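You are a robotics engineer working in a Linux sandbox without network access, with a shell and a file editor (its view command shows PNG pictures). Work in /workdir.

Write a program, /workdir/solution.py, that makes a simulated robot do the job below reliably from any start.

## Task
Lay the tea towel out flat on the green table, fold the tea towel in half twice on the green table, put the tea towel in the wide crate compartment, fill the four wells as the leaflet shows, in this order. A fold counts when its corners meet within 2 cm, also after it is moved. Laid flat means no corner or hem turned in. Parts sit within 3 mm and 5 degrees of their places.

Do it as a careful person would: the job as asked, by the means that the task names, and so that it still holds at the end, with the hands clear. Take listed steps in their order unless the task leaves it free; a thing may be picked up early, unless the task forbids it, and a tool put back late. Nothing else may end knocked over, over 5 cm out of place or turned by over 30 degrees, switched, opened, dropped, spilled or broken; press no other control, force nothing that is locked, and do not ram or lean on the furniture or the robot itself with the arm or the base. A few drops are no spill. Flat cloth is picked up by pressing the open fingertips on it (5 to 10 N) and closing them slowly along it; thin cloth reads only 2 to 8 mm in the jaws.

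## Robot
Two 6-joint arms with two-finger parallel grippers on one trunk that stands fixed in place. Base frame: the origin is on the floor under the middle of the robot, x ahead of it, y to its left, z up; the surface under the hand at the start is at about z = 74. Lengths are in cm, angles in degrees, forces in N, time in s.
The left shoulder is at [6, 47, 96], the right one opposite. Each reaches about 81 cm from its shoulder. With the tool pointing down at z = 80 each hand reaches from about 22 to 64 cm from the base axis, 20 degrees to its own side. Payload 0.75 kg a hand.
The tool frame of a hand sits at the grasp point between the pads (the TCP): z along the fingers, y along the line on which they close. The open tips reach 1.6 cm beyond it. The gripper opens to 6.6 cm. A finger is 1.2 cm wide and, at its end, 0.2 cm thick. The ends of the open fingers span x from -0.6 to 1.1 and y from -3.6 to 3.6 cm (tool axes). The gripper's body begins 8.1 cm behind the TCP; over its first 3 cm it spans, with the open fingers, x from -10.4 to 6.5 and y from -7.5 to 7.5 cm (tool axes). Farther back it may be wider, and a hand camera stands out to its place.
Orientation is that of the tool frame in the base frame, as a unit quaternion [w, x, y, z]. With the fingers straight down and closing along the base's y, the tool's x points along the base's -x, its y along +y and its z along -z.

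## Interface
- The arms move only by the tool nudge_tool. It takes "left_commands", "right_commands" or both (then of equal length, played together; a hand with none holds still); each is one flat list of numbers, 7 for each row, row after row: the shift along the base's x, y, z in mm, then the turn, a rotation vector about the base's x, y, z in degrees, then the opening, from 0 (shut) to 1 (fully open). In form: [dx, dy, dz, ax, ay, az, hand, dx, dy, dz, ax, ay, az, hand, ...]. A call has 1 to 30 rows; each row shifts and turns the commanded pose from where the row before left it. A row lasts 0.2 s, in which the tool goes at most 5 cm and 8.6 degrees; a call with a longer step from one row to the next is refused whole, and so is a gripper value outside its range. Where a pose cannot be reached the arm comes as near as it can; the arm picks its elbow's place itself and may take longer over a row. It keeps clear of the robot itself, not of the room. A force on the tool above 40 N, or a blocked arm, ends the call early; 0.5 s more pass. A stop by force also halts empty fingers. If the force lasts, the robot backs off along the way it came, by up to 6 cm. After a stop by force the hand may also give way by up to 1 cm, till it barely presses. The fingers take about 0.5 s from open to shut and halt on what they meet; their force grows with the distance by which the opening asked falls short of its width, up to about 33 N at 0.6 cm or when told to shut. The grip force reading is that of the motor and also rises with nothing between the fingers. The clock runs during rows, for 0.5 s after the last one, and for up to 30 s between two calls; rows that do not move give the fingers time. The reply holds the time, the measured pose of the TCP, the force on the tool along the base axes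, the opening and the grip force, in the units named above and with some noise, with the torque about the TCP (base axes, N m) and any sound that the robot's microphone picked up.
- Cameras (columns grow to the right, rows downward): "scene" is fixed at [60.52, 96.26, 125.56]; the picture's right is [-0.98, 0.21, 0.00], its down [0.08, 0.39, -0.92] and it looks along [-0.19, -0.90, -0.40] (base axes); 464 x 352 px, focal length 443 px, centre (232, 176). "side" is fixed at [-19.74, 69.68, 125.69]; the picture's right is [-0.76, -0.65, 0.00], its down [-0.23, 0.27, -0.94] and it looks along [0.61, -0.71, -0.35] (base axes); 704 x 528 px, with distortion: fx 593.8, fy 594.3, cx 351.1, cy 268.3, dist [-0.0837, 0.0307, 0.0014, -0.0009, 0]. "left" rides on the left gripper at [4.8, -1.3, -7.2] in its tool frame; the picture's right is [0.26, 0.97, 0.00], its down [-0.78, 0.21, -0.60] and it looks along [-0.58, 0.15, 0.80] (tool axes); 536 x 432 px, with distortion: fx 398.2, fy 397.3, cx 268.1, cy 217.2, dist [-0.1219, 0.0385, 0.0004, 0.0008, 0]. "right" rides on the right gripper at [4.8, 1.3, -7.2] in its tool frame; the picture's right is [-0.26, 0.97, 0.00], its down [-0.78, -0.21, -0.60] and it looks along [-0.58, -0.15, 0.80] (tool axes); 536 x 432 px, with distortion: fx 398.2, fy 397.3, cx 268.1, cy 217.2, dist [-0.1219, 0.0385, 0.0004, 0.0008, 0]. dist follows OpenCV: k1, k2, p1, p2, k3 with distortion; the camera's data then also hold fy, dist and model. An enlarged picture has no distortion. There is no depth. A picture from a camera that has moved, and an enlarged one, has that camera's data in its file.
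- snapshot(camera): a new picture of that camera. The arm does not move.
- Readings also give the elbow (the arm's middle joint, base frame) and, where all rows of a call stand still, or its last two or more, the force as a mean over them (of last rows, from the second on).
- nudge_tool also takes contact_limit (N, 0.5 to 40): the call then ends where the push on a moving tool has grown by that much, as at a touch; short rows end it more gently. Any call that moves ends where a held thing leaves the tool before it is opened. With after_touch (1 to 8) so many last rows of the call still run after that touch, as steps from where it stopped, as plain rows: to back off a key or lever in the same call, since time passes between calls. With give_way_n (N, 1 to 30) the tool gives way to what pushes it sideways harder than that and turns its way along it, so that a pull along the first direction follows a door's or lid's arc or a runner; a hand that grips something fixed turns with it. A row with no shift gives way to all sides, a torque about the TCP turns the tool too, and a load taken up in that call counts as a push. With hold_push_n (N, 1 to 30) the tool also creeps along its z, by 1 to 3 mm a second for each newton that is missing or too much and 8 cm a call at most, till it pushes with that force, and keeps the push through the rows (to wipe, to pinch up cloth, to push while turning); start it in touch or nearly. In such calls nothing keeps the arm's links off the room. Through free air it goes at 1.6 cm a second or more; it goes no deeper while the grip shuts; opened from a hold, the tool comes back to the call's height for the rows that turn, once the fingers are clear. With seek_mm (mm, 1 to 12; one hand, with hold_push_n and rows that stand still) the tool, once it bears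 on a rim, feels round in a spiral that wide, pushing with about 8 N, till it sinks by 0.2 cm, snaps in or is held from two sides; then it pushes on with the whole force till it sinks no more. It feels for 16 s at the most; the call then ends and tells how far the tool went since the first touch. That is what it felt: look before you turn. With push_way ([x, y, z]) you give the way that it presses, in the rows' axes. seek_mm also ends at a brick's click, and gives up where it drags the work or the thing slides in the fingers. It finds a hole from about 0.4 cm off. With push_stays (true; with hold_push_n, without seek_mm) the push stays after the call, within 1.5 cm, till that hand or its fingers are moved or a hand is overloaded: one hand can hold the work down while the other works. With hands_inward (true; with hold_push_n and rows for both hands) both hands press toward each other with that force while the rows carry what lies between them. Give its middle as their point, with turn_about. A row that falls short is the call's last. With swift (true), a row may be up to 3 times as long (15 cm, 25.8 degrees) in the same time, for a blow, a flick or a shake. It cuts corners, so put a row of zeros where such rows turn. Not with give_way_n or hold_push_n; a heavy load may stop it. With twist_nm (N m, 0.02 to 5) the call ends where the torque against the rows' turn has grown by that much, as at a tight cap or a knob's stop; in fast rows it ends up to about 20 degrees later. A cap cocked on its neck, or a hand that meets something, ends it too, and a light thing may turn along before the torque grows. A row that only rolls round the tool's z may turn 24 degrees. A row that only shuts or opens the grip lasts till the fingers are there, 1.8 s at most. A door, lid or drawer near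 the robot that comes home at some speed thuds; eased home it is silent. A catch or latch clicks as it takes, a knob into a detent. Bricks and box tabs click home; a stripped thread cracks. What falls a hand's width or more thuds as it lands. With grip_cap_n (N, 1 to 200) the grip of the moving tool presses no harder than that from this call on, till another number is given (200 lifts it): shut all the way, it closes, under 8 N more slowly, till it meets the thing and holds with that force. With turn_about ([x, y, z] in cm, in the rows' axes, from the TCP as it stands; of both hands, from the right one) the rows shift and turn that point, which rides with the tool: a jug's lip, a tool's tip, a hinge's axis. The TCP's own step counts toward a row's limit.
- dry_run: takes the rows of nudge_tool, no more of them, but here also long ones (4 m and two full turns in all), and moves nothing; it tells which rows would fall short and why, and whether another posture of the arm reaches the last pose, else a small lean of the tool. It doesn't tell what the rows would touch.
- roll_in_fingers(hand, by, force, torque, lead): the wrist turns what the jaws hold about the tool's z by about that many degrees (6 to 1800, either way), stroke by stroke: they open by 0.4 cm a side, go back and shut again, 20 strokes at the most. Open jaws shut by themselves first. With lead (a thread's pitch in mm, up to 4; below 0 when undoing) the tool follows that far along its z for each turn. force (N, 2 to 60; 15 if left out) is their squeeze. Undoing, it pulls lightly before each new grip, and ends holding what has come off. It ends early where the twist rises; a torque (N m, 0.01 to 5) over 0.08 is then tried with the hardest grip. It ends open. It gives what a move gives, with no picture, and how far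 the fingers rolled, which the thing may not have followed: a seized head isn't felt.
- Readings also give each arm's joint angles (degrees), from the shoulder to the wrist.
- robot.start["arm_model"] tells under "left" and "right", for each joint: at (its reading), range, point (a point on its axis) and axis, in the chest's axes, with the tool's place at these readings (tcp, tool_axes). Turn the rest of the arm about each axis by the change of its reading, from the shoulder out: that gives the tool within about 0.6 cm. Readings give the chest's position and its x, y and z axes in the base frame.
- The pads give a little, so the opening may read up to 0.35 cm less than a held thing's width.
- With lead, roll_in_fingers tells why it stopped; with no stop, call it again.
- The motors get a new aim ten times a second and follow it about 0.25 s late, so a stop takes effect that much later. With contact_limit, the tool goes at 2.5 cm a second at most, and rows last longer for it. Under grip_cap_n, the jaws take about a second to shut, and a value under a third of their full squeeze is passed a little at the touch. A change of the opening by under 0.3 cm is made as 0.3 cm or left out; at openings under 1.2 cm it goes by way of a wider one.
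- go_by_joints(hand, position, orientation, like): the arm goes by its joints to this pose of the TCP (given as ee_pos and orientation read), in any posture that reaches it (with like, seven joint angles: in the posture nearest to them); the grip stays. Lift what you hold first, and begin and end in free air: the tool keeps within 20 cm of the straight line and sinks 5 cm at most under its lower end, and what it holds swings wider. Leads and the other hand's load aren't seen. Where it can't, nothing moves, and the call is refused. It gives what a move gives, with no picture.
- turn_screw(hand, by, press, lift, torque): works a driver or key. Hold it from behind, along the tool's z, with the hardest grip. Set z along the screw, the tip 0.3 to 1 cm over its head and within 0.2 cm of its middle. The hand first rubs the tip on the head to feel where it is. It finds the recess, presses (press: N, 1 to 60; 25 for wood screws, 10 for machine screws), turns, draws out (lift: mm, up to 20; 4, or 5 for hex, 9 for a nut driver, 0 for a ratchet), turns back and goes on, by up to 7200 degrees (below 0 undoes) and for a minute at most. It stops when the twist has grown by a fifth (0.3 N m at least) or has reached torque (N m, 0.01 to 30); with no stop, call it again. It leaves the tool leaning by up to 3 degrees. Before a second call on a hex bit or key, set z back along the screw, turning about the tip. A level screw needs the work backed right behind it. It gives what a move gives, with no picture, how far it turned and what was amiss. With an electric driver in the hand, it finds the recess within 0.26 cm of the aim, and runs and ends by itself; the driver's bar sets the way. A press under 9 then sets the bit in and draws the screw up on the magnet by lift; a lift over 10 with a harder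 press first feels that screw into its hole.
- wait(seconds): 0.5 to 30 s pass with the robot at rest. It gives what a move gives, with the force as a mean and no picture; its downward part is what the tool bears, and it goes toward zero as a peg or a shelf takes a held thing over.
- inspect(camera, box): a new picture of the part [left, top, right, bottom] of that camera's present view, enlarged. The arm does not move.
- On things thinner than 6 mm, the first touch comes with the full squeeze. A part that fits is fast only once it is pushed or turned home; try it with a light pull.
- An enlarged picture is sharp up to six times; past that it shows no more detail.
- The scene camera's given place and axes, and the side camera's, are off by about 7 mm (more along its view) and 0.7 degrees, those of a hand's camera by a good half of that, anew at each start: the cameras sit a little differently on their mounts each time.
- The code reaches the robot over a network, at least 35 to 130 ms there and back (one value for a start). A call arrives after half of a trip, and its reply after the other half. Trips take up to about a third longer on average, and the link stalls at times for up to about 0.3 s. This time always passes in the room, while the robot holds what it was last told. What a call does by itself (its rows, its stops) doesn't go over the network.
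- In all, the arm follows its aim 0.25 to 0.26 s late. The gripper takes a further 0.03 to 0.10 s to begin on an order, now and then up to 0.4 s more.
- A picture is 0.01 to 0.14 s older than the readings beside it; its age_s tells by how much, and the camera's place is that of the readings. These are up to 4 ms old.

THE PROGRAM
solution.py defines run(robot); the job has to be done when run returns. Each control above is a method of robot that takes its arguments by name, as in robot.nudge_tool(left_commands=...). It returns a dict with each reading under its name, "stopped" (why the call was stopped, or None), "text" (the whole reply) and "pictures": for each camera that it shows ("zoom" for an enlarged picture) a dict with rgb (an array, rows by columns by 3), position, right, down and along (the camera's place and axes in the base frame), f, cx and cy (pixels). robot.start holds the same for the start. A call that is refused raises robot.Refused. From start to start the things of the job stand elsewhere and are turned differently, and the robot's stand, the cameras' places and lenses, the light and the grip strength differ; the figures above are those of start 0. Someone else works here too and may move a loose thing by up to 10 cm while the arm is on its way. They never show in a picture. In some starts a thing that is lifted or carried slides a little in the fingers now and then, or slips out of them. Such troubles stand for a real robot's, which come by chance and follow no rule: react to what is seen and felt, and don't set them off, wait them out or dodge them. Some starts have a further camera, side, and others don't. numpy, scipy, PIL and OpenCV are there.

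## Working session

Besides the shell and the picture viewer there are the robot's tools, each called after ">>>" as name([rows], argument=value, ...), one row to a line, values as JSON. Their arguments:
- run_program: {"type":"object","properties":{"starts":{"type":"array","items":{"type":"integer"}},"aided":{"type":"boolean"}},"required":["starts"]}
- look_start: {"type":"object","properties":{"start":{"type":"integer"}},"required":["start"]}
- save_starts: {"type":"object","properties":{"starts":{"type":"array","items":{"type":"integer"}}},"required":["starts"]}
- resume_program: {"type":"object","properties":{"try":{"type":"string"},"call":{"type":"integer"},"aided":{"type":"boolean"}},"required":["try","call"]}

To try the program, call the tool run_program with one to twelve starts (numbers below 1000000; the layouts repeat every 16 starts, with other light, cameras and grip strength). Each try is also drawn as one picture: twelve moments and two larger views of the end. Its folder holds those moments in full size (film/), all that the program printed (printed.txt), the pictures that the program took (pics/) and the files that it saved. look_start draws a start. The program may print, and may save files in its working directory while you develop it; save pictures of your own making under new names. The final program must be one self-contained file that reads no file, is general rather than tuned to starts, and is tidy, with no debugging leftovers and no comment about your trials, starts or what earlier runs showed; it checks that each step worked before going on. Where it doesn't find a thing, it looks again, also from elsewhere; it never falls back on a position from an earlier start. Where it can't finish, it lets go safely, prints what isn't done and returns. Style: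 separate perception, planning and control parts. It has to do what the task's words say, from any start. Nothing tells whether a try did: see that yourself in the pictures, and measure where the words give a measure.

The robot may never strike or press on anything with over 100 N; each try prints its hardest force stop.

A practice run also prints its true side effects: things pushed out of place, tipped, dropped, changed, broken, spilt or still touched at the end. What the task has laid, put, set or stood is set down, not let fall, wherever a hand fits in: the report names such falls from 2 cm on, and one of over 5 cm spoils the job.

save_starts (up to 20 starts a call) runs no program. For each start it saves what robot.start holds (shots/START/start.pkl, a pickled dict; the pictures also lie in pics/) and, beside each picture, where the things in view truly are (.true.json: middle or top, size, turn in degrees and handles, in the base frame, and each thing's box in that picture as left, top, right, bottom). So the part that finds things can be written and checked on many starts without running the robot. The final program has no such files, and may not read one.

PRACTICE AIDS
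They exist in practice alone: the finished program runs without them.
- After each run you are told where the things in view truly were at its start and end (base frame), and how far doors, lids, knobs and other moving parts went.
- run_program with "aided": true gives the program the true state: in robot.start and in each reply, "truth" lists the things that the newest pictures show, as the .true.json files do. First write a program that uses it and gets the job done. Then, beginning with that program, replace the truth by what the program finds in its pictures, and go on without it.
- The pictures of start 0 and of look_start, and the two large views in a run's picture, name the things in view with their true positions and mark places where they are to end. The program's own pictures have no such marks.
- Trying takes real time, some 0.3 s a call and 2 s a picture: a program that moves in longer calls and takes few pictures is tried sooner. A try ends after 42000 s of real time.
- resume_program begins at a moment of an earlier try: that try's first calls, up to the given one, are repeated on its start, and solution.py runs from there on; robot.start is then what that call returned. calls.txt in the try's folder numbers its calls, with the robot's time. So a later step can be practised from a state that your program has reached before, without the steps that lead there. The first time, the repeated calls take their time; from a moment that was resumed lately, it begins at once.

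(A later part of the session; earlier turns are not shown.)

View /workdir/runs/031_start161/film.png

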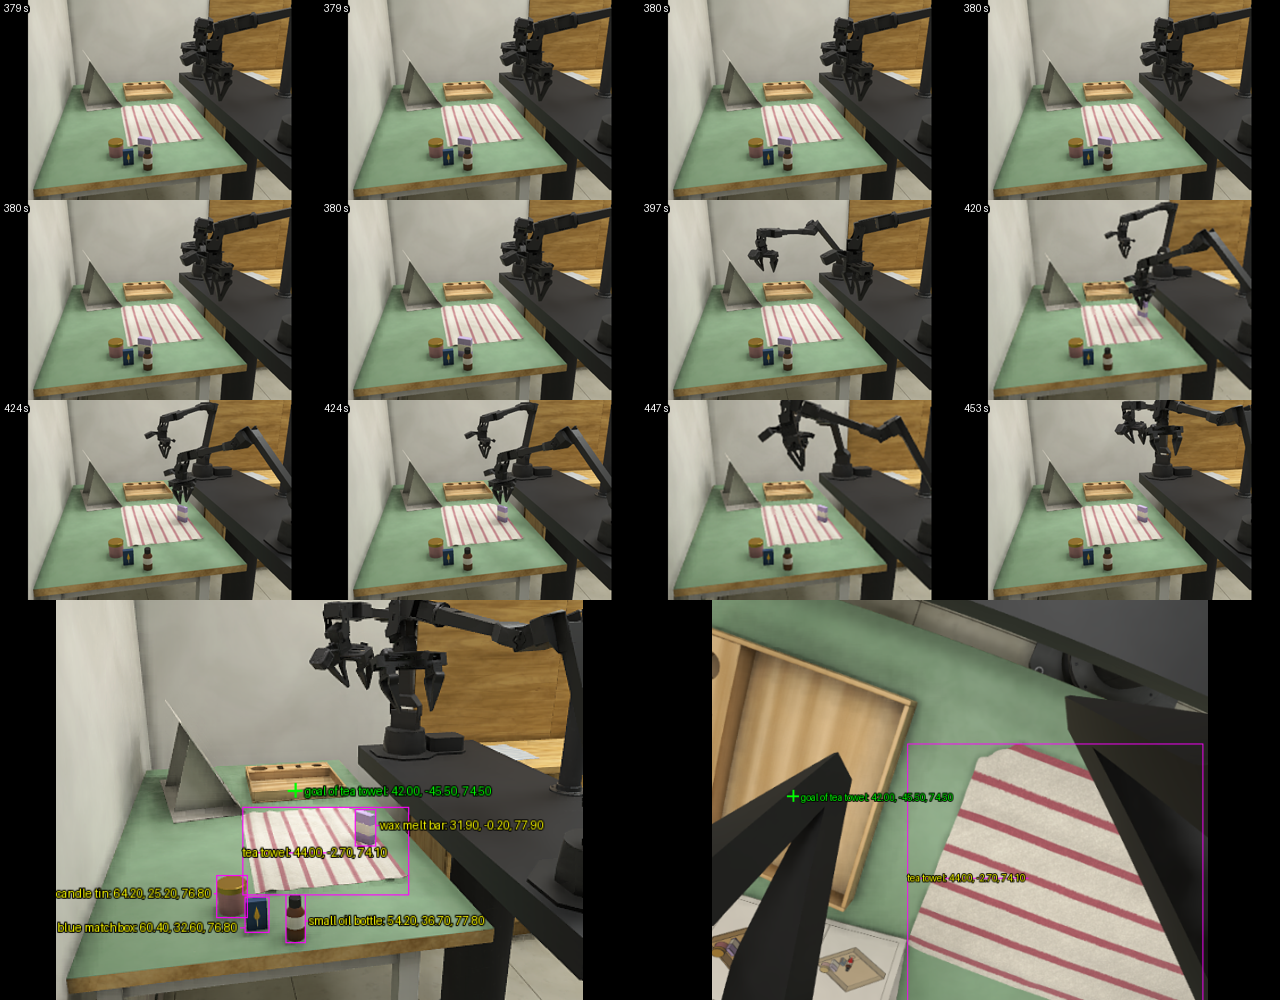

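```bash
cd /workdir; cat dev/res.py; wc -l src/*.py; cat src/h_job.py
```

```text
# ---- resuming
import re
def restore(robot, run):
    """Rig and scene as they were at the resumed call of that run."""
    global TAP
    TAP = robot; s = number(); folder = f'/workdir/runs/{run}_start{s}/'
    first = pickle.load(open(f'/workdir/shots/{s % 16}/start.pkl', 'rb'))
    robot.start = dict(first, **robot.wait(seconds=0.5)); robot.start['pictures'] = {'side': 0} if os.path.exists(folder + 'pics/000_side.png') else {}
    rig = Rig(robot)
    for h, e in pickle.load(open(folder + 'cal.pkl', 'rb')).items():
        rig.arms[h].errors = e; rig.resync(h); rig.width[h] = JAW_SPAN if rig.opening(h) > 6.2 else rig.opening(h) * (rig.opening(h) > 1.5)
    scene = Scene(rig); text = open(folder + 'dev.txt').read()
    v = [float(x) for x in re.findall(r'-?\d+\.?\d*(?:e-?\d+)?', re.search(r'\] crate (.*)', text).group(1))]
    scene.crate = CRATE.resting(v[:2], v[3]); scene.leaflet = LEAFLET.resting(v[4:6], 0); scene.layout = Layout(v[7], v[8], scene.crate)
    T = fresh(); scene.leaflet = LEAFLET.resting(v[4:6], T['leaflet']['yaw'] + 90) if 'leaflet' in T else scene.leaflet; scene.off = np.mean([[float(x) for x in m.split()] for m in re.findall(r'picked .* est err \[(.*?)\]', text)[:4]] or [[.5, 0, 0]], 0) * [1, 1, 0]
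    for it in ITEMS:
        if NAMES[it] in T: scene.note(it, it.resting(np.add(T[NAMES[it]]['centre'], scene.off), T[NAMES[it]]['yaw']))
    scene.towel_centre = np.array(T['tea towel']['centre'][:2])
    say('restored', scene.off); tw('start')
    return rig, scene
def corners(scene):
    return np.array(fresh()['tea towel']['own_corners']) + scene.off
def spread(C):
    C = np.array(C); return norm(C[:, None] - C).max()
   184 src/a_base.py
   189 src/b_view.py
   317 src/c_things.py
   223 src/d_towel.py
   521 src/f_plan.py
   283 src/g_rig.py
   616 src/h_job.py
  2333 total


# ======================================================================================
# The job
# ======================================================================================

class Scene:
    """What is known of the things on the table, and the looks that keep it up to date."""

    def __init__(self, rig):
        self.rig = rig
        self.crate = self.leaflet = self.layout = self.towel = self.towel_centre = None
        self.places, self.confirmed, self.empty_wells = {}, set(), list(ITEMS)

    def things(self, but=None):
        things = [(CRATE, self.crate), (LEAFLET, self.leaflet), *self.places.items()]
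        return [(solid, pose) for solid, pose in things if pose is not None and solid is not but]

    def blocks(self, but=None):
        return [STAND, *itertools.starmap(block_of, self.things(but))]

    def note(self, item, pose):
        self.places[item] = pose
        self.confirmed.discard(item)
        self.rig.blocks = self.blocks()

    def note_crate(self, pose):
        self.crate = pose
        self.rig.blocks = self.blocks()

    def place_of(self, item):
        if self.places[item] is None:
            self.find_item(item)
        return self.places[item]

    def look(self, spots, distance):
        """A picture from each hand that is given a spot to look at."""
        self.rig.travel(plan_looks(self.rig.arms, spots, distance, self.rig.blocks), {h: JAW_SPAN for h in spots})
        return [self.rig.look(h) for h in spots]

    def look_at(self, spot, distance):
        return self.look({"left" if spot[1] > 0 else "right": spot}, distance)

    def look_around(self):
        return [view for x, y in ((32, 34), (58, 32), (58, 10), (32, 10))
                for view in self.look({"left": (x, y), "right": (x, y - 40)}, 44)]

    def survey(self):
        """Look over the table, calibrate the arms on the pictures, and find everything."""
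        rig, views = self.rig, []
        for poses in survey_poses():
            rig.travel(poses, {h: JAW_SPAN for h in HANDS})
            views += [rig.look(h) for h in HANDS]
        if calibrate_by_features(rig.arms, Matches(views)) < 0.5:
            raise Failure("the hand cameras' pictures do not fit together")
        for hand in HANDS:
            rig.resync(hand)
        top = TopView(views, (15, -90), (92, 62), 0.3)
        self.crate = find_crate(views, top)
        self.leaflet = find_leaflet(views, top, self.crate)
        self.layout = Layout(find_near_edge(top), find_left_edge(top), self.crate)
        for item in ITEMS:
            self.note(item, self.spot_item(item, views))
        self.towel_centre = self.outline(views[:12]).centre

    def spot_item(self, item, views):
        return item.find(views, self.things(), (53, -11), (36, 74))

    def find_item(self, item, near=None):
        """Look for an item around a place, and failing that everywhere."""
        before, pose = self.places[item], None
        self.note(item, None)
        if near is not None:
            views = self.look_at(near, 34) + self.look_at(near + [0, 5, 0], 42)
            pose = item.find(views, self.things(), near, 18)
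        pose = pose or self.spot_item(item, self.look_around())
        if pose is None:
            raise Failure(f"the {item.name} is not in sight")
        self.note(item, pose)
        if before and norm(pose.p - before.p) < 0.8:
            self.confirmed.add(item)

    def look_into_well(self, item, distance):
        well = at_height(in_crate(self.crate, item.well), TABLE_Z + CRATE_SIZE[2])
        self.rig.travel({"right": viewing_pose("right", well, distance, tool_axes(90))}, {"right": JAW_SPAN})
        return self.rig.look("right")

    def see_well(self, item):
        """Find the empty wells exactly, from just above this item's; failing that, look for the crate first."""
        for distance in (20, 26, 23):
            crate, share = align_wells(self.look_into_well(item, distance), self.crate, self.empty_wells)
            if share > 0.6:
                self.note_crate(crate)
                return
            views = [view for shift in ((0, 0), (-4, -8), (4, 8)) for view in self.look({"right": self.crate.p[:2] + shift}, 44)]
            self.note_crate(find_crate(views, TopView(views, self.crate.p[:2] - 28, self.crate.p[:2] + 28, 0.3)))
        raise Failure(f"the well for the {item.name} is not in sight")

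    def outline(self, views):
        low, high = np.array([self.layout.near_edge + 0.8, -50]), np.array([78, self.layout.left_edge - 1.5])
        return Towel(views, low, high, self.blocks())

    def see_towel(self, views):
        """The towel's outline from these views, and from more where they miss some of it."""
        try:
            towel = self.outline(views)
        except Failure:
            views = self.look_around()
            towel = self.outline(views)
        for distance in (36, 44, 30):
            if towel.unseen() is not None:
                views = views + self.look_at(towel.unseen(), distance)
                towel = self.outline(views)
        self.towel, self.towel_centre = towel, towel.centre
        return towel

    def see_heap(self):
        return self.see_towel(self.look({h: self.towel_centre + [0, 4 * SIDE[h]] for h in HANDS}, 42))

    def see_spread(self, *xs):
        """The towel where it has been laid, from above both its ends."""
        rounds = [{h: (x + self.layout.shift, self.layout.towel_y + 19 * SIDE[h]) for h in HANDS} for x in xs]
        return self.see_towel([view for spots in rounds for view in self.look(spots, 34)])

    def see_packet(self, spot):
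        """The length of the twice folded towel, which lies near a spot."""
        packet = self.see_towel(self.look({"left": spot}, 36))
        if not packet.measures(TOWEL_LENGTH / 2, TOWEL_WIDTH / 2, 3.0):
            raise Failure("the towel does not lie evenly folded")
        return float(np.clip(packet.quad.lengths.mean(), 22.2, 23.6))

    def see_overhang(self, length):
        """The table's left edge and the folded towel of that length, where it has been slid there."""
        x, edge = self.layout.lane_x, self.layout.left_edge
        spots = {"left": (x, edge - 3), "right": (x, edge - 37)} if length > TOWEL_WIDTH else {"left": (x, edge - 8)}
        views = self.look(spots, 32)
        self.layout.left_edge = find_left_edge(TopView(views[:1], (x - 16, edge - 6), (x + 16, edge + 6), 0.1))
        self.see_towel(views)

    def see_packed(self):
        """Whether the towel lies folded within the walls of the crate's wide compartment."""
        views = [view for x in (-4, 5) for view in self.look({"left": in_crate(self.crate, COMPARTMENT + [x, 0])}, 36)]
        inside, on_walls = towel_in_crate(views, refit_crate(views, self.crate, 1.0))
        return 250 < inside < 440 and on_walls < 4


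class TowelWork:
    """Flattens the towel, folds it twice and lays it in the crate."""

    # How far beyond the laid towel's middle and how high the hands are, row by row, while they cast it flat.
    CAST = [(16.6, 27.5), (12.2, 25.5), (8.6, 22.3), (5.6, 18.6), (2.6, 14.9), (-0.4, 12.2)]
    # How far ahead and how high they are while they brush its hanging halves onto the table.
    BRUSH = [(0, 15.4), (3, 14.3), (10, 12.8), (15, 10), (22.5, 2.8), (24, 1.2)]
    # How true the outline and the first fold have to be, try by try.
    FLAT_TOLERANCES = [0.85] * 6 + [1.1] * 3 + [1.4] * 3
    FOLD_TOLERANCES = [1.4, 1.5, 1.7, 2.0]
    OVERHANG = 3.3
    # How far inside the lower end, along the strip and across it, the upper end is laid; and its gap to the crate's near wall.
    LANDING = 0.7, 0.6
    WALL_GAP = 3.0
    # How far toward the corners and how skew the twice folded towel is held.
    PACKET_HOLD = 2.0, 20.0

    def __init__(self, rig, scene):
        self.rig, self.scene, self.arms = rig, scene, rig.arms
        self.stripe = None

    # ---- laying it flat

    def flatten(self):
        """Hang the towel by a hem and lay it out, till it is seen to lie flat."""
        towel, last_side = self.scene.see_heap(), None
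        for tolerance in self.FLAT_TOLERANCES:
            if towel.measures(TOWEL_LENGTH, TOWEL_WIDTH, tolerance):
                return
            try:
                hem, pull = self.choose_hem(towel, last_side)
                pinches = plan_hem_pinches(self.arms, hem, self.rig.blocks)
                if pinches is None:
                    self.pull_nearer(towel, pull)
                elif hem.long or hem.side > 0:
                    last_side = hem.side
                    self.lay_out(self.take_long_hem(hem, pinches), hem.side)
                    towel = self.scene.see_spread(56, 33)
                    continue
                else:
                    self.trail(hem, pinches)
            except Failure:
                pass
            self.rig.set_down_cloth()
            towel = self.scene.see_heap()
        raise Failure("the towel does not lie flat")

    def choose_hem(self, towel, last_side):
        """The hem to hang the towel by, and the pull that would bring it within easy reach."""
        near_edge = self.scene.layout.near_edge
        if self.stripe and towel.measures(TOWEL_LENGTH, TOWEL_WIDTH / 2, 2.6):
            hem = towel.upper_hem(self.stripe)
            return hem, plan_pull(self.arms, towel, hem, near_edge)
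        return plan_hem(self.arms, towel, last_side, near_edge)

    def pull_nearer(self, towel, pull):
        hand, poses = plan_towel_slide(self.arms, towel, pull)
        self.rig.skid(hand, poses, 4.5, 4, 7)
        self.scene.towel_centre = towel.centre + (poses[-1].p - poses[0].p)[:2]

    @staticmethod
    def aim_by_hem(view, pinch):
        """How far out a pinch has to shift to have its margin of cloth."""
        margin = distance_to_table(view, pinch.crest, pinch.out)
        if margin == 0:
            raise Failure("the towel is not where it was")
        return 0.0 if margin is None else np.clip(margin - pinch.margin, -1.5, 1.5)

    def take_long_hem(self, hem, pinches):
        """Get both hands onto the corners of a long hem, starting from this hem."""
        if hem.long:
            self.rig.pinch(pinches, self.aim_by_hem)
        else:
            self.trail(hem, pinches)
            pinches["right"] = self.take_trailing_corner()
        length = min(hem.length + 1, TOWEL_LENGTH + 0.3) if hem.long else TOWEL_LENGTH
        return Sheet(pinches, length - sum(k.insets[0] for k in pinches.values()), 90)

    def trail(self, hem, pinches):
        """Hang the towel by a short hem and trail the other onto the table; the left hand keeps its corner."""
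        rig, (x, y), (left, right) = self.rig, self.scene.layout.hanging, (pinches[h] for h in HANDS)
        rig.pinch(pinches, self.aim_by_hem)
        span = min(hem.length + 1, TOWEL_WIDTH) - 0.5 - left.insets[1] - right.insets[1]
        sheet, top = Sheet(pinches, span, 180, left.insets[0] - right.insets[0]), TOWEL_LENGTH - right.insets[0] + 3
        rig.carry(pinches, sheet.hoisted(rig.tips(), x, y, top), 18, calm=True)
        rig.carry(pinches, [sheet.at(x, y + 7, top - 5.5), sheet.at(x, 6, top - 6.5 + y)], 14, calm=True)
        self.scene.towel_centre = np.array([x - 3, y + 18])
        rig.jaws({"right": JAW_SPAN})
        rig.move({"left": [left.carried(np.array([x - 12, max(10, y + 22), 96])), left.carried(np.array([x - 12, y + 35, 87]))],
                  "right": [right.carried(np.array([x + 11, -6, 106])), self.trailing_view(34)]}, 20, by_joints=True)

    def trailing_view(self, distance):
        return viewing_pose("right", at_height(self.scene.layout.hanging + [-8, 3], TABLE_Z), distance, tool_axes(45))

    def take_trailing_corner(self):
        corner = other_way(self.scene.outline([self.rig.look("right")]).outermost(-135))
        pinch = cheapest(ridge_pinches(self.arms["right"], corner, 0.0, 0, 90, self.rig.blocks), "pinch the towel's corner")
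        self.rig.pinch({"right": pinch}, self.aim_by_hem)
        return pinch

    def cast(self, sheet, side, x):
        """Hang the towel by a long hem and cast it onto the table about x, its free hem to that side.

        Returns the points on the table where the hands are to leave it.
        """
        rig, more = self.rig, 5.5 - np.mean([k.insets[1] for k in sheet.pinches.values()])
        x, y = x + self.scene.layout.shift, self.scene.layout.towel_y
        rig.carry(sheet.pinches, sheet.hoisted(rig.tips(), x + side * 10.2, y, 29.7 + more)
                  + [sheet.at(x + side * 21.2, y, 28.5 + more)], 16, calm=True)
        rig.carry(sheet.pinches, [sheet.at(x + side * beyond, y, height + more) for beyond, height in self.CAST])
        rig.carry(sheet.pinches, [sheet.at(x - side * (9.8 + more), y, 4.0)], 12)
        return {h: point[:2] for h, (point, _) in sheet.at(x - side * (9.5 + more), y, 0).items()}

    def lay_out(self, sheet, side):
        """Cast the towel and open its pinched corners out."""
        spots, draws = self.cast(sheet, side, 43.3), {h: np.array([-1.9 * side, 0.5 * SIDE[h]]) for h in HANDS}
        self.rig.unpinch({h: k.undone_at(spots[h], draws[h]) for h, k in sheet.pinches.items()}, draws, 1.0)
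< truncated lines 298-367 >
...ickest in (END_THICKNESS, END_THICKNESS, JAW_SPAN):
            quad = self.slide_over_edge(length)
            reach = (self.scene.layout.left_edge + 0.5 + skew / 90 - quad.ends["right"][1]) / quad.leftward[1]
            hold = EndHold(self.arms["left"], quad.ends["right"], quad.leftward, reach, aside, skew)
            rig.travel({"left": hold.at(7, 13, -78)}, {"left": 6.2}, ease=False)
            rig.move({"left": hold.along((7, -0.3, -78), (1, -0.3, -78))}, 12)
            rig.settle(["left"], 0.2, 2)
            rig.move({"left": hold.at(0, -0.3, -78)}, 6)
            rig.jaws({"left": 2.0}, 5, {"left": hold.at(1.2, 0.5, -78)})
            rig.move({"left": hold.at(0, 0.4, -78)}, 4, ease=False)
            rig.jaws({"left": 0.0}, 3, {"left": hold.at(0, 0.3, -78)}, grip_cap_n=200)
            rig.play({"left": [rig.goal["left"]] * 2})
            if rig.holds(["left"]) and rig.opening("left") < thickest:
                return hold
            rig.jaws({"left": 2.5})
            rig.move({"left": hold.along((7, 0, -78), (7, 13, -78))}, 10, ease=False)
            self.scene.see_overhang(length)
        raise Failure("the jaws missed the towel's end")

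    def bring_end(self, poses, speed, **options):
        if not (self.rig.move({"left": poses}, speed, by_joints=True, **options) and self.rig.holds(["left"])):
            raise Failure("the towel was lost or caught on its way")

    def fold_across(self):
        """Lay the strip's left end onto its right end."""
        rig, scene = self.rig, self.scene
        length = float(np.clip(scene.towel.quad.lengths.mean(), 44.8, 46.0))
        taken = self.take_overhang(length)
        depth, draw = length - taken.depth, np.clip(8 - taken.end[1], 0, 15)
        self.bring_end(taken.along((draw * 0.3, 4, -70), (draw, 12, -55)), 10)
        lying = scene.outline(scene.look({"right": (scene.layout.lane_x, max(10, scene.layout.left_edge - 37))}, 32))
        corner = lying.outermost(-135).p
        way = unit(rig.tips()["left"][:2] - (corner + lying.outermost(-45).p) / 2)
        end = corner - across(way) * (scene.towel.quad.widths[1] / 2 - self.LANDING[1])
        rig.travel({"right": HOME["right"]}, ease=False)
        hold = EndHold(self.arms["left"], end, way, depth + self.LANDING[0])
        self.bring_end(hold.along((28, 13.5, -25), (20, 16, -5), (11, 12.8, 15), (4, 7.5, 27)), 11)
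        self.bring_end(hold.along((0.3, 3.5, 35), (-0.2, 1.0, 35)), 7)
        rig.jaws({"left": 1.6}, 3, {"left": hold.at(0.2, 1.4, 35)})
        rig.move({"left": hold.along((-depth - 1, 1.6, 25), (-depth - 3, 6, 10))}, 7, ease=False)
        scene.see_packet(end + way * TOWEL_LENGTH / 4)

    # ---- into the crate

    def turn_round(self):
        """Turn the folded towel on the table till its open end is on the left; returns its length."""
        scene, arm, spot = self.scene, self.arms["left"], self.scene.layout.turntable
        turn = 270 - heading(scene.towel.quad.leftward)
        for _ in range(5):
            before = scene.towel.quad
            yaws = heading(spot - arm.shoulder[:2]) + np.array([-0.5, 0.5]) * min(turn, 165)
            self.rig.skid("left", plan_skid(arm, before.centre, spot, yaws, TABLE_Z + 0.6), 6, 8)
            length = scene.see_packet(spot)
            turn -= (scene.towel.quad.bearing - before.bearing + 6) % 180 - 6
            if abs(turn) < 28:
                return length
        raise Failure("the folded towel cannot be turned")

    def move_crate(self, xy):
        """Slide the crate to a place, holding it by the web between its two middle wells."""
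        rig, scene = self.rig, self.scene
        for _ in range(4):
            scene.see_well(ITEMS[1])
            if norm(scene.crate.p[:2] - xy) < 1.5 and abs(heading(scene.crate.R[:, 0])) < 5:
                return
            grip, goal = web_grip(scene.crate), CRATE.resting(xy, 0)
            rig.travel(dict(HOME, right=raised(grip, 4)), {"right": WEB_WIDTH + 1.1}, ease=False)
            rig.move({"right": raised(grip, 2)}, 8)
            rig.settle(["right"], 0.1, 3)
            if rig.move({"right": grip}, 4) and rig.grip("right", WEB_WIDTH):
                rig.move({"right": web_grip(goal)}, 8, calm=True)
                scene.note_crate(moved_by(rig.pose("right"), relative(scene.crate, grip)))
                scene.note_crate(CRATE.resting(scene.crate.p, heading(scene.crate.R[:, 0])))
            rig.jaws({"right": WEB_WIDTH + 1.0}, 3)
            rig.move({"right": raised(rig.target("right"), 5)}, 6, ease=False)
        raise Failure("the crate cannot be moved")

    def lay_in_crate(self, length):
        """Hang the folded towel by its open end, lower its closed end to the crate's far wall and lay it from there."""
        rig, crate = self.rig, self.scene.crate
        rig.travel({"right": HOME["right"]}, ease=False)
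        taken = self.take_overhang(length, *self.PACKET_HOLD)
        hang, depth = taken.depth, length - taken.depth
        near_end = in_crate(crate, COMPARTMENT - [COMPARTMENT_SIZE[0] / 2 - self.WALL_GAP, 0])
        hold = EndHold(self.arms["left"], near_end, crate.R[:2, 0], depth, *self.PACKET_HOLD)
        self.bring_end(taken.along((-1, 5, -65), (-6, 13, -40), (-13, hang - 0.3, -15), (-16, hang + 6, 0)), 10)
        self.bring_end(hold.along((hang - 4.5, hang + 6.5, 0), (hang - 4.5, hang + 1.9, 0)), 10, calm=True)
        self.bring_end(hold.along((hang - 0.7, hang + 1.6, 0)), 4, calm=True)
        self.bring_end(hold.along((11, 13.5, 12), (4, 7.5, 25), (0.3, 3.5, 30), (-0.2, 1.3, 30)), 7)
        rig.jaws({"left": 2.0}, 3, {"left": hold.at(0.2, 1.7, 30)})
        rig.move({"left": hold.along((0.2 - depth, 1.8, 20), (-0.6 - depth, 5, 8), (-0.6 - depth, 11, 5))}, 6, ease=False)

    def pack(self):
        """Bring the folded towel and the crate to the left hand, lay the one in the other, and put the crate back."""
        place = self.scene.crate.p[:2] - [0.5, 0]
        length = self.turn_round()
        self.slide_over_edge(length)
        try:
            self.move_crate(self.scene.layout.dock)
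            self.lay_in_crate(length)
            packed = self.scene.see_packed()
        finally:
            self.rig.set_down_cloth()
            self.move_crate(place)
        if not packed:
            raise Failure("the towel does not lie folded inside the compartment")


class ItemWork:
    """Moves the four items: out of the towel's way, and later into their wells."""

    # Where an item is set, try by try, beside the place at which its well is seen.
    SEARCH = [(0, 0), (-0.25, 0), (0, 0), (0.3, 0), (0, 0.35), (0, -0.35)]

    def __init__(self, rig, scene):
        self.rig, self.scene = rig, scene

    def plan(self, hand, item, goals, for_well=False):
        return plan_move(self.rig.arms[hand], item, self.scene.place_of(item), goals, self.scene.blocks(item), for_well)

    # ---- one move

    def pick(self, hand, item, grip):
        """Take an item after a last look at it; returns the pose that it had."""
        rig, pose = self.rig, self.scene.place_of(item)
        tool = moved_by(pose, grip.tool)
        hover = 2.5 + ((tip_of(tool) - pose.p - item.points @ pose.R.T) @ tool.R[:, 2]).max()
        rig.travel(dict(HOME, **{hand: drawn_back(tool, min(hover, 7.0))}), {hand: jaw_width(grip)})
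        views = [rig.look(hand)]
        seen = item.fit(views, pose, 1.0)
        if item.agreement(views, seen) > 0.55 and item.coloured(views, seen)[0] > 100:
            pose = Pose(seen.p, pose.R if item.round and standing(pose) else seen.R)
        elif item not in self.scene.confirmed:
            raise Failure(f"the {item.name} is not where it was")
        tool = moved_by(pose, grip.tool)
        rig.move({hand: drawn_back(tool, hover - 1.8)}, 8)
        rig.settle([hand], 0.12, 2)
        if not (rig.move({hand: tool}, 8) and rig.grip(hand, grip.width)):
            raise Failure(f"the jaws missed the {item.name}")
        return pose

    def bring(self, hand, grip, poses, speed, **options):
        """Move a held item through tool poses."""
        if not (self.rig.move({hand: poses}, speed, **options) and self.rig.holds([hand], grip.width - 0.7)):
            raise Failure("an item was lost or caught on its way")

    def carry(self, hand, item, grip, start, goal):
        path = plan_carry(self.rig.arms[hand], item, grip, start, goal, self.scene.blocks(item))
        if path is None:
            raise Failure(f"there is no free way for the {item.name}")
        self.bring(hand, grip, path[0], 8, ease=False)
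        self.bring(hand, grip, path[1:], 16, by_joints=True)

    def tool_for(self, hand, item, grip, goal):
        """The hand's pose that puts the held item at a goal, after a look at how it sits in the fingers."""
        view, tool = self.rig.look(hand), self.rig.pose(hand)
        axes = tool.R @ grip.tool.R.T
        return moved_by(goal, relative(tool, item.fit_held(view, Pose(tool.p - axes @ grip.tool.p, axes), tool)))

    def stand(self, hand, item, grip, goal):
        self.bring(hand, grip, raised(moved_by(goal, grip.tool), 0.05), 7)

    def insert(self, hand, item, grip, goal):
        """Lower the held item into its well; where it lands on the rim, lift it and aim anew."""
        rig = self.rig

        def lag(height):
            self.bring(hand, grip, raised(tool, height), 4)
            return rig.pose(hand).p[2] - tool.p[2] - height

        for shift in self.SEARCH:
            tool = self.tool_for(hand, item, grip, Pose(goal.p + at_height(shift, 0.0), goal.R))
            self.bring(hand, grip, raised(tool, WELL_DEPTH + 0.7), 6)
            rig.settle([hand], 0.07, 3)
            free = rig.force(hand)[2]
            if lag(WELL_DEPTH - 1.0) + (rig.force(hand)[2] - free) / 30 < 0.55 and lag(0.0) < 0.8:
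                return
            self.bring(hand, grip, raised(tool, WELL_DEPTH + 0.2), 6)
            rig.seek(hand)
            if rig.pose(hand).p[2] - tool.p[2] < 0.5 and rig.holds([hand], grip.width - 0.7):
                return
            self.bring(hand, grip, raised(tool, WELL_DEPTH + 2), 6)
        raise Failure("an item does not go into its well")

    def put_back(self, hand, item, grip, start):
        rig, tool = self.rig, moved_by(start, grip.tool)
        z = max(rig.target(hand).p[2], tool.p[2] + 6.5)
        way = [Pose(at_height(pose.p, z), pose.R) for pose in (rig.target(hand), tool)]
        with contextlib.suppress(Failure):
            self.bring(hand, grip, way + [tool], 10, by_joints=True)

    def transfer(self, hand, item, grip, goal, set_down, play):
        """Take an item to a goal and open the jaws by that play; False if it had to be looked for again."""
        rig, start, done = self.rig, None, False
        try:
            start = self.pick(hand, item, grip)
            self.carry(hand, item, grip, start, goal)
            set_down(hand, item, grip, goal)
            done = True
        except Failure:
            if start and rig.holds([hand], grip.width - 0.7):
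                self.put_back(hand, item, grip, start)
        near = tip_of(rig.target(hand))
        if rig.width[hand] < 0.1:
            rig.jaws({hand: min(JAW_SPAN, grip.width + play)}, 3)
        rig.back_off(hand, item.hold + 3.0)
        if done:
            self.scene.note(item, goal)
        else:
            self.scene.find_item(item, near)
        return done

    def shift(self, item, spots, clearings):
        """Stand an item on the first spot that a hand can take it to; a lying one may go by way of a clearing."""
        pose, arms = self.scene.place_of(item), self.rig.arms
        options = [(hand, standing_at(item, spot)) for spot in spots for hand in HANDS]
        if not standing(pose):
            options += [(hand, standing_at(item, spot)) for spot in clearings for hand in HANDS]
            options += [(hand, lying_at(item, spot, pose, arms[hand].shoulder)) for spot in clearings for hand in HANDS]
        for hand, goals in options:
            plan = self.plan(hand, item, goals)
            if plan:
                self.transfer(hand, item, *plan, self.stand, 2.0)
                return
        if standing(pose):
            raise Failure(f"there is no way to move the {item.name}")
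        hand = "left" if pose.p[1] > 0 else "right"
        poses = plan_drag(arms[hand], pose, self.scene.layout.clearings[0], self.scene.blocks(item))
        self.rig.skid(hand, poses, 1.5, 4)
        self.scene.find_item(item, tip_of(poses[-1]))

    # ---- the steps

    def clear_table(self):
        """Put the items where the towel will not touch them."""
        layout, shoulder = self.scene.layout, self.rig.arms["left"].shoulder
        for _ in range(14):
            places = {item: self.scene.place_of(item) for item in ITEMS}
            in_way = [item for item, pose in places.items() if layout.room_from_towel(pose.p) < 2.8]
            if not in_way:
                return
            item = min(in_way, key=lambda item: norm(places[item].p - shoulder - [50, 0, 0]))
            others = [pose.p for other, pose in places.items() if other is not item]
            places = layout.parking_places(shoulder, others)
            self.shift(item, places[:200:20], places[:60:20])
        raise Failure("the items cannot be put out of the towel's way")

    def fill_well(self, item):
        """Bring an item within the right hand's reach and seat it in its well."""
        scene = self.scene

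        def plan():
            return standing(scene.place_of(item)) and self.plan("right", item, seated_in(item, scene.crate), True)

        for _ in range(12):
            if plan():
                scene.see_well(item)
            found = plan()
            if not found:
                self.shift(item, scene.layout.handovers, scene.layout.clearings)
            elif self.transfer("right", item, *found, self.insert, 1.0):
                if any(item.stands_at(scene.look_into_well(item, far), scene.place_of(item)) for far in (26, 33)):
                    scene.empty_wells.remove(item)
                    return
                scene.find_item(item)
        raise Failure(f"the {item.name} does not go into its well")


def run(robot):
    rig = Rig(robot)
    scene = Scene(rig)
    towel, items = TowelWork(rig, scene), ItemWork(rig, scene)
    steps = [("find the things", scene.survey), ("make room for the towel", items.clear_table),
             ("lay the towel flat", towel.flatten), ("fold it twice", towel.fold), ("put it in the crate", towel.pack)]
    steps += [(f"put the {item.name} in its well", partial(items.fill_well, item)) for item in ITEMS]
    for done, (_, step) in enumerate(steps):
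        try:
            step()
        except (Failure, robot.Refused) as trouble:
            print(f"Stopped: {trouble}. Not done: {', '.join(name for name, _ in steps[done:])}.")
            break
    with contextlib.suppress(Failure, robot.Refused):
        rig.set_down_cloth()
        rig.travel(HOME, ease=False)
```

```bash
cd /workdir; sed -n 218,300p src/h_job.py; cat src/d_towel.py
```

```text
            self.rig.pinch(pinches, self.aim_by_hem)
        else:
            self.trail(hem, pinches)
            pinches["right"] = self.take_trailing_corner()
        length = min(hem.length + 1, TOWEL_LENGTH + 0.3) if hem.long else TOWEL_LENGTH
        return Sheet(pinches, length - sum(k.insets[0] for k in pinches.values()), 90)

    def trail(self, hem, pinches):
        """Hang the towel by a short hem and trail the other onto the table; the left hand keeps its corner."""
        rig, (x, y), (left, right) = self.rig, self.scene.layout.hanging, (pinches[h] for h in HANDS)
        rig.pinch(pinches, self.aim_by_hem)
        span = min(hem.length + 1, TOWEL_WIDTH) - 0.5 - left.insets[1] - right.insets[1]
        sheet, top = Sheet(pinches, span, 180, left.insets[0] - right.insets[0]), TOWEL_LENGTH - right.insets[0] + 3
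        rig.carry(pinches, sheet.hoisted(rig.tips(), x, y, top), 18, calm=True)
        rig.carry(pinches, [sheet.at(x, y + 7, top - 5.5), sheet.at(x, 6, top - 6.5 + y)], 14, calm=True)
        self.scene.towel_centre = np.array([x - 3, y + 18])
        rig.jaws({"right": JAW_SPAN})
        rig.move({"left": [left.carried(np.array([x - 12, max(10, y + 22), 96])), left.carried(np.array([x - 12, y + 35, 87]))],
                  "right": [right.carried(np.array([x + 11, -6, 106])), self.trailing_view(34)]}, 20, by_joints=True)

    def trailing_view(self, distance):
        return viewing_pose("right", at_height(self.scene.layout.hanging + [-8, 3], TABLE_Z), distance, tool_axes(45))

    def take_trailing_corner(self):
        corner = other_way(self.scene.outline([self.rig.look("right")]).outermost(-135))
        pinch = cheapest(ridge_pinches(self.arms["right"], corner, 0.0, 0, 90, self.rig.blocks), "pinch the towel's corner")
        self.rig.pinch({"right": pinch}, self.aim_by_hem)
        return pinch

    def cast(self, sheet, side, x):
        """Hang the towel by a long hem and cast it onto the table about x, its free hem to that side.

        Returns the points on the table where the hands are to leave it.
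        """
        rig, more = self.rig, 5.5 - np.mean([k.insets[1] for k in sheet.pinches.values()])
        x, y = x + self.scene.layout.shift, self.scene.layout.towel_y
        rig.carry(sheet.pinches, sheet.hoisted(rig.tips(), x + side * 10.2, y, 29.7 + more)
                  + [sheet.at(x + side * 21.2, y, 28.5 + more)], 16, calm=True)
        rig.carry(sheet.pinches, [sheet.at(x + side * beyond, y, height + more) for beyond, height in self.CAST])
        rig.carry(sheet.pinches, [sheet.at(x - side * (9.8 + more), y, 4.0)], 12)
        return {h: point[:2] for h, (point, _) in sheet.at(x - side * (9.5 + more), y, 0).items()}

    def lay_out(self, sheet, side):
        """Cast the towel and open its pinched corners out."""
        spots, draws = self.cast(sheet, side, 43.3), {h: np.array([-1.9 * side, 0.5 * SIDE[h]]) for h in HANDS}
        self.rig.unpinch({h: k.undone_at(spots[h], draws[h]) for h, k in sheet.pinches.items()}, draws, 1.0)

    def open_corner(self, towel, side):
        """Turn the towel over, so that the corner creased under on that side comes on top, and smooth it open."""
        rig, hem = self.rig, towel.long_hem(-side)
        pinches = plan_hem_pinches(self.arms, hem, rig.blocks)
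        if pinches is None:
            raise Failure("the towel's hem is out of reach")
        spots, out = self.cast(self.take_long_hem(hem, pinches), side, 41.0), np.array([-side, 0.0])
        rig.carry(pinches, [{h: (at_height(spots[h] + out, TABLE_Z + 1.5), k.turn) for h, k in pinches.items()}], 8)
        rig.let_go(pinches, 1.5)
        rig.smooth({h: plan_smoothing(self.arms[h], spots[h] + out, out, CORNER_CREST[1] + 0.6, rig.blocks) for h in HANDS})
        towel = self.scene.see_spread(56, 33)
        for hand, corner in towel.long_hem(-side).corners.items():
            gap, out = norm(towel.points - corner.p).min(), -unit(corner.a + corner.b)
            if gap > 0.8:
                rig.smooth({hand: plan_smoothing(self.arms[hand], corner.p - out * gap, out, gap, rig.blocks)})

    # ---- folding

    def fold(self):
        """Fold the flat towel twice; where a fold turns out uneven, lay it flat and begin anew."""
        for tries, tolerance in enumerate(self.FOLD_TOLERANCES):
            if tries:
                self.flatten()
            try:
                self.fold_lengthwise(tolerance)
                self.fold_across()
                return
            except Failure:
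                self.rig.set_down_cloth()
        raise Failure("the towel's folds are not even")

    def aim_by_stripe(self, view, pinch):
        """How far out a pinch has to shift to have its crest on the towel's middle line."""
        distance = distance_to_stripe([view], pinch.crest, pinch.out)
        if distance is None:
            raise Failure("the towel is not where it was")


# ======================================================================================
# Perception: the towel
# ======================================================================================

TOWEL_LENGTH, TOWEL_WIDTH = 45.2, 31.2
# The stripes run lengthwise; the middle one lies a little to one side of the middle line.
STRIPE_PITCH, STRIPE_OFFSET = 4.9, 0.7
# A corner's place and the directions of its two hems; where they are told apart, a is the long one.
Corner = namedtuple("Corner", "p a b")
# A hem's corners by the hand that takes them, its length, whether it is a long one, the sign of x on the side
# where the cloth lies once the hem is turned across the robot, and how far other cloth shows beyond each corner.
Hem = namedtuple("Hem", "corners length long side overlaps", defaults=[dict.fromkeys(HANDS, 0.0)])


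def square_corner(p, a, inside):
    return Corner(p, a, across(a) * np.sign(across(a) @ inside))


def other_way(corner):
    return Corner(corner.p, corner.b, corner.a)


def colour_along(views, colour, p, way, distances):
    """How much of a colour the views show at these distances from a point along a way."""
    grid = at_height(p + distances[:, None, None] * way + np.linspace(-0.6, 0.6, 7)[:, None] * across(way), TABLE_Z + 0.3)
    return sum(view.share(colour, view.project(grid)).mean(1) for view in views)


def distance_to_stripe(views, p, way):
    """How far along a way the nearest stripe lies from a point, or None if no stripes show there."""
    distances = np.arange(-STRIPE_PITCH, STRIPE_PITCH, 0.05)
    wave = colour_along(views, "red", p, way, distances) @ np.exp(2j * np.pi * distances / STRIPE_PITCH)
    return np.angle(wave) * STRIPE_PITCH / (2 * np.pi) if abs(wave) > 3 else None


def distance_to_table(view, p, way):
    """How far along a way the cloth reaches from a point, or None if it does not end nearby."""
    distances = np.arange(0, 8, 0.05)
    bare = colour_along([view], "table", p, way, distances) > 0.5
    return distances[bare.argmax()] if bare.any() else None


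class Quad:
    """Four corners: near right, far right, far left and near left."""

    def __init__(self, corners):
        self.corners = np.array(corners)
        self.centre = self.corners.mean(0)
        self.ends = {"right": self.corners[:2].mean(0), "left": self.corners[2:].mean(0)}
        self.leftward = unit(self.ends["left"] - self.ends["right"])
        self.away = -across(self.leftward)
        sides = norm(np.roll(self.corners, -1, 0) - self.corners)
        self.widths, self.lengths = sides[::2], sides[1::2]

    @property
    def bearing(self):
        """The heading of the longer sides."""
        return heading(self.leftward if self.lengths.sum() > self.widths.sum() else self.away)

    def misfit(self, length, width):
        short, long = sorted((self.lengths, self.widths), key=sum)
        return max(abs(long - length).max(), abs(short - width).max())


class Towel:
    """The outline of the cloth on the table, counter-clockwise in even steps."""

    STEP = 0.25

    def __init__(self, views, low, high, blocks):
        self.views = views
        top = TopView(views, low, high, 0.15)
        red = top.count("red") > 0
        cloth = (top.count("cloth") > 0) & ~top.bare & top.outside(blocks, 0.3)
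        cloth = ndimage.binary_fill_holes(shrunk(grown(top.patch(cloth, red), 3), 3))
        self.area, self.centre = cloth.sum() * top.cell ** 2, top.xy[cloth].mean(0)
        if (red & cloth).sum() * top.cell ** 2 < 6:
            raise Failure("the towel is not in sight")
        cells = max(cv2.findContours(cloth.astype(np.uint8), cv2.RETR_EXTERNAL, cv2.CHAIN_APPROX_NONE)[0], key=len)
        ring = ndimage.gaussian_filter1d(top.xy[cells[:, 0, 1], cells[:, 0, 0]], 1.5, axis=0, mode="wrap")
        way = np.r_[0, np.cumsum(norm(np.diff(ring, axis=0)))]
        self.points = np.array([np.interp(np.arange(0, way[-1], self.STEP), way, part) for part in ring.T]).T
        self.outward = -across(unit(self.ahead(0.75) - self.ahead(-0.75)))
        self.seen = top.at(top.bare, self.points + self.outward * 0.7)
        self.cut = (np.minimum(self.points - low, high - self.points) < 1.2).any(1)
        self.striped = np.array([top.at(red, self.points - self.outward * depth) for depth in (0.8, 1.3, 1.8, 2.3)])

    def ahead(self, way):
        return np.roll(self.points, -round(way / self.STEP), axis=0)

    def unseen(self):
        """The middle of the longest stretch of the outline that no view shows, or None."""
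        labels, count = ndimage.label(~self.seen & ~self.cut)
        longest = max((self.points[labels == k + 1] for k in range(count)), key=len, default=[])
        return longest.mean(0) if len(longest) * self.STEP > 3 else None

    def edge(self, p, way, inward, reach):
        """The straight edge that runs from near p along that way: a point on it, and its direction."""
        for band in (3.0, 1.0):
            local = (self.points - p) @ np.array([way, inward]).T
            on = self.seen & (local[:, 0] > 1) & (local[:, 0] < reach) & (abs(local[:, 1]) < band)
            on &= self.outward @ inward < -0.8
            if on.sum() * self.STEP > 2.5:
                fit = cv2.fitLine(self.points[on].astype(np.float32), cv2.DIST_L1, 0, 0.01, 0.01).ravel().astype(float)
                way = fit[:2] * np.sign(fit[:2] @ way)
                p, inward = fit[2:] + way * ((p - fit[2:]) @ way), square_corner(p, way, inward).b
        return p, way

    def corner_near(self, guess, reach=11.0):
        """Where the edges meet that run roughly like a guessed corner's."""
        (p, a), (q, b) = self.edge(guess.p, guess.a, guess.b, reach), self.edge(guess.p, guess.b, guess.a, reach)
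        if abs(a @ b) > 0.7:
            return guess
        return Corner(p + a * ((q - p) @ across(b)) / (a @ across(b)), a, b)

    def outermost(self, angle):
        """The corner that sticks out farthest along a heading."""
        p = self.points[self.seen][np.argmax(self.points[self.seen] @ along(angle))]
        corner = self.corner_near(Corner(p, along(angle + 135), along(angle - 135)))
        return corner if norm(corner.p - p) < 1.5 else corner._replace(p=p)

    @cached_property
    def quad(self):
        box = cv2.boxPoints(cv2.minAreaRect(self.points.astype(np.float32))).astype(float)
        box = np.array(sorted(box, key=lambda p: heading(p - box.mean(0))))
        box = max((np.roll(box, k, 0) for k in range(4)), key=lambda b: unit(b[3] - b[0])[1])
        return Quad([self.corner_near(Corner(p, unit(box[(i + 1) % 4] - p), unit(box[i - 1] - p))).p
                     for i, p in enumerate(box)])

    def corner_gaps(self):
        """How far the outline falls short of each corner of its four sides."""
        return norm(self.points[:, None] - self.quad.corners).min(0)

    def raggedness(self):
        """How far the outline strays from its four sides, or falls short of their corners."""
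        ring = self.quad.corners.astype(np.float32)
        return max(*self.corner_gaps(), *(abs(cv2.pointPolygonTest(ring, tuple(p), True)) for p in self.points[self.seen]))

    def turned_in_side(self):
        """If the towel lies spread but for a turned-in corner, the side of that hem: 1 for near, -1 for far."""
        gaps = self.corner_gaps()
        if self.quad.misfit(TOWEL_LENGTH, TOWEL_WIDTH) < 2.0 and 1.0 < gaps.max() < 4.5:
            return 1 if gaps.argmax() in (0, 3) else -1
        return None

    def long_hem(self, side):
        """The near or the far hem of the towel that lies spread or folded lengthwise."""
        quad = self.quad
        ends = zip(HANDS, quad.corners[[3, 0] if side > 0 else [2, 1]])
        return Hem({h: Corner(p, quad.leftward * -SIDE[h], quad.away * side) for h, p in ends}, TOWEL_LENGTH, True, side)

    def measures(self, length, width, tolerance):
        """Whether the cloth lies as a rectangle of that size."""
        return self.quad.misfit(length, width) < tolerance + 0.25 and self.raggedness() < tolerance

    def middle_stripe(self):
        """How far beyond the flat towel's middle line its middle stripe lies."""
        found = [distance_to_stripe(self.views, self.quad.centre + self.quad.leftward * y, self.quad.away) for y in (-18, -9, 0, 9, 18)]
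        return math.copysign(STRIPE_OFFSET, sum(distance or 0.0 for distance in found))

    def fold_errors(self, hand, stripe):
        """At one end of the lengthwise fold: by how much the upper hem falls short of the lower, and overshoots it.

        The stripes tell where the upper layer's hem and the towel's middle line are.
        """
        inward, away = self.quad.leftward * -SIDE[hand], self.quad.away
        p = self.quad.ends[hand] + inward * 2.2
        distance, local = distance_to_stripe(self.views, p, away), (self.points - p) @ np.array([away, inward]).T
        sides = local[self.seen & (local[:, 1] > -1.2) & (local[:, 1] < 2.5), 0]
        if distance is None or not (sides < 0).any() or not (sides > 0).any():
            raise Failure("the folded towel's end is not in sight")
        middle = TOWEL_WIDTH / 4 + wrap(distance - stripe - TOWEL_WIDTH / 4, STRIPE_PITCH)
        return middle - TOWEL_WIDTH / 2 - np.median(sides[sides < 0]), 2 * (np.percentile(sides[sides > 0], 75) - middle)

    def fold_mismatch(self, stripe):
        """How far the corners of the lengthwise fold are from meeting."""
        short, long = np.transpose([self.fold_errors(hand, stripe) for hand in HANDS])
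        return math.hypot(max(abs(short).max(), long.max() - 0.3), max(0.0, self.quad.lengths[1] - TOWEL_LENGTH - 0.4))

    def upper_hem(self, stripe):
        """The hem on top of the lengthwise fold."""
        hem, overlaps = self.long_hem(1), {h: float(np.clip(self.fold_errors(h, stripe)[0] - 0.2, 0, 3)) for h in HANDS}
        return hem._replace(corners={h: k._replace(p=k.p + k.b * overlaps[h]) for h, k in hem.corners.items()}, overlaps=overlaps)

    def corner_at(self, i, way):
        """The corner at a point of the outline, to be held by the hem that runs that way round."""
        a, b = (unit(self.ahead(side * 4.0)[i] - self.points[i]) for side in (way, -way))
        return Corner(self.points[i], *(along(heading(a + b) - 45 * side) for side in (way, -way)))

    def hems(self):
        """Stretches between two corners that look like a whole hem, each with its likeness.

        The stripes end on the short hems and run alongside the long ones.
        """
        before, after = unit(self.points - self.ahead(-2.5)), unit(self.ahead(2.5) - self.points)
        bend = np.degrees(np.arctan2((across(before) * after).sum(1), (before * after).sum(1))) * self.seen
        tips = np.flatnonzero((bend == ndimage.maximum_filter1d(bend, 17, mode="wrap")) & (bend > 35))
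        bordered = self.striped.any(0)
        for i, j in itertools.permutations(tips, 2):
            stretch = np.arange(i - 16, j + 16 + len(bend) * (j < i)) % len(bend)
            length, middle, beyond = (len(stretch) - 32) * self.STEP, stretch[28:-28], np.r_[stretch[:12], stretch[-12:]]
            if not 20 < length < 50:
                continue
            long = length > 37.5
            likeness = (min(bend[i], 90) + min(bend[j], 90) - max(0, abs(bend[middle]).max() - 30) / 2) / 45
            likeness -= abs(length - (TOWEL_LENGTH if long else TOWEL_WIDTH)) / 3
            if long:
                likeness += 8 * bordered[middle].mean() * (norm(self.points[i] - self.points[j]) / length) ** 2
            else:
                labels, count = ndimage.label(self.striped[0, middle])
                stripe_ends = sum(0.4 < (labels == k + 1).sum() * self.STEP < 2.4 for k in range(count))
                likeness += min(stripe_ends, 6) * 0.75 + 3 * bordered[beyond].mean()
            first, second = self.corner_at(i, 1), self.corner_at(j, -1)
            if long and first.p[1] > second.p[1]:
                yield likeness, Hem({"left": first, "right": second}, length, long, 1)
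            elif long:
                yield likeness, Hem({"left": second, "right": first}, length, long, -1)
            elif unit(second.p - first.p)[1] > -0.35:
                yield likeness, Hem({"left": other_way(second), "right": other_way(first)}, length, long, 1)
            else:
                yield likeness, Hem({"left": other_way(first), "right": other_way(second)}, length, long, -1)
```

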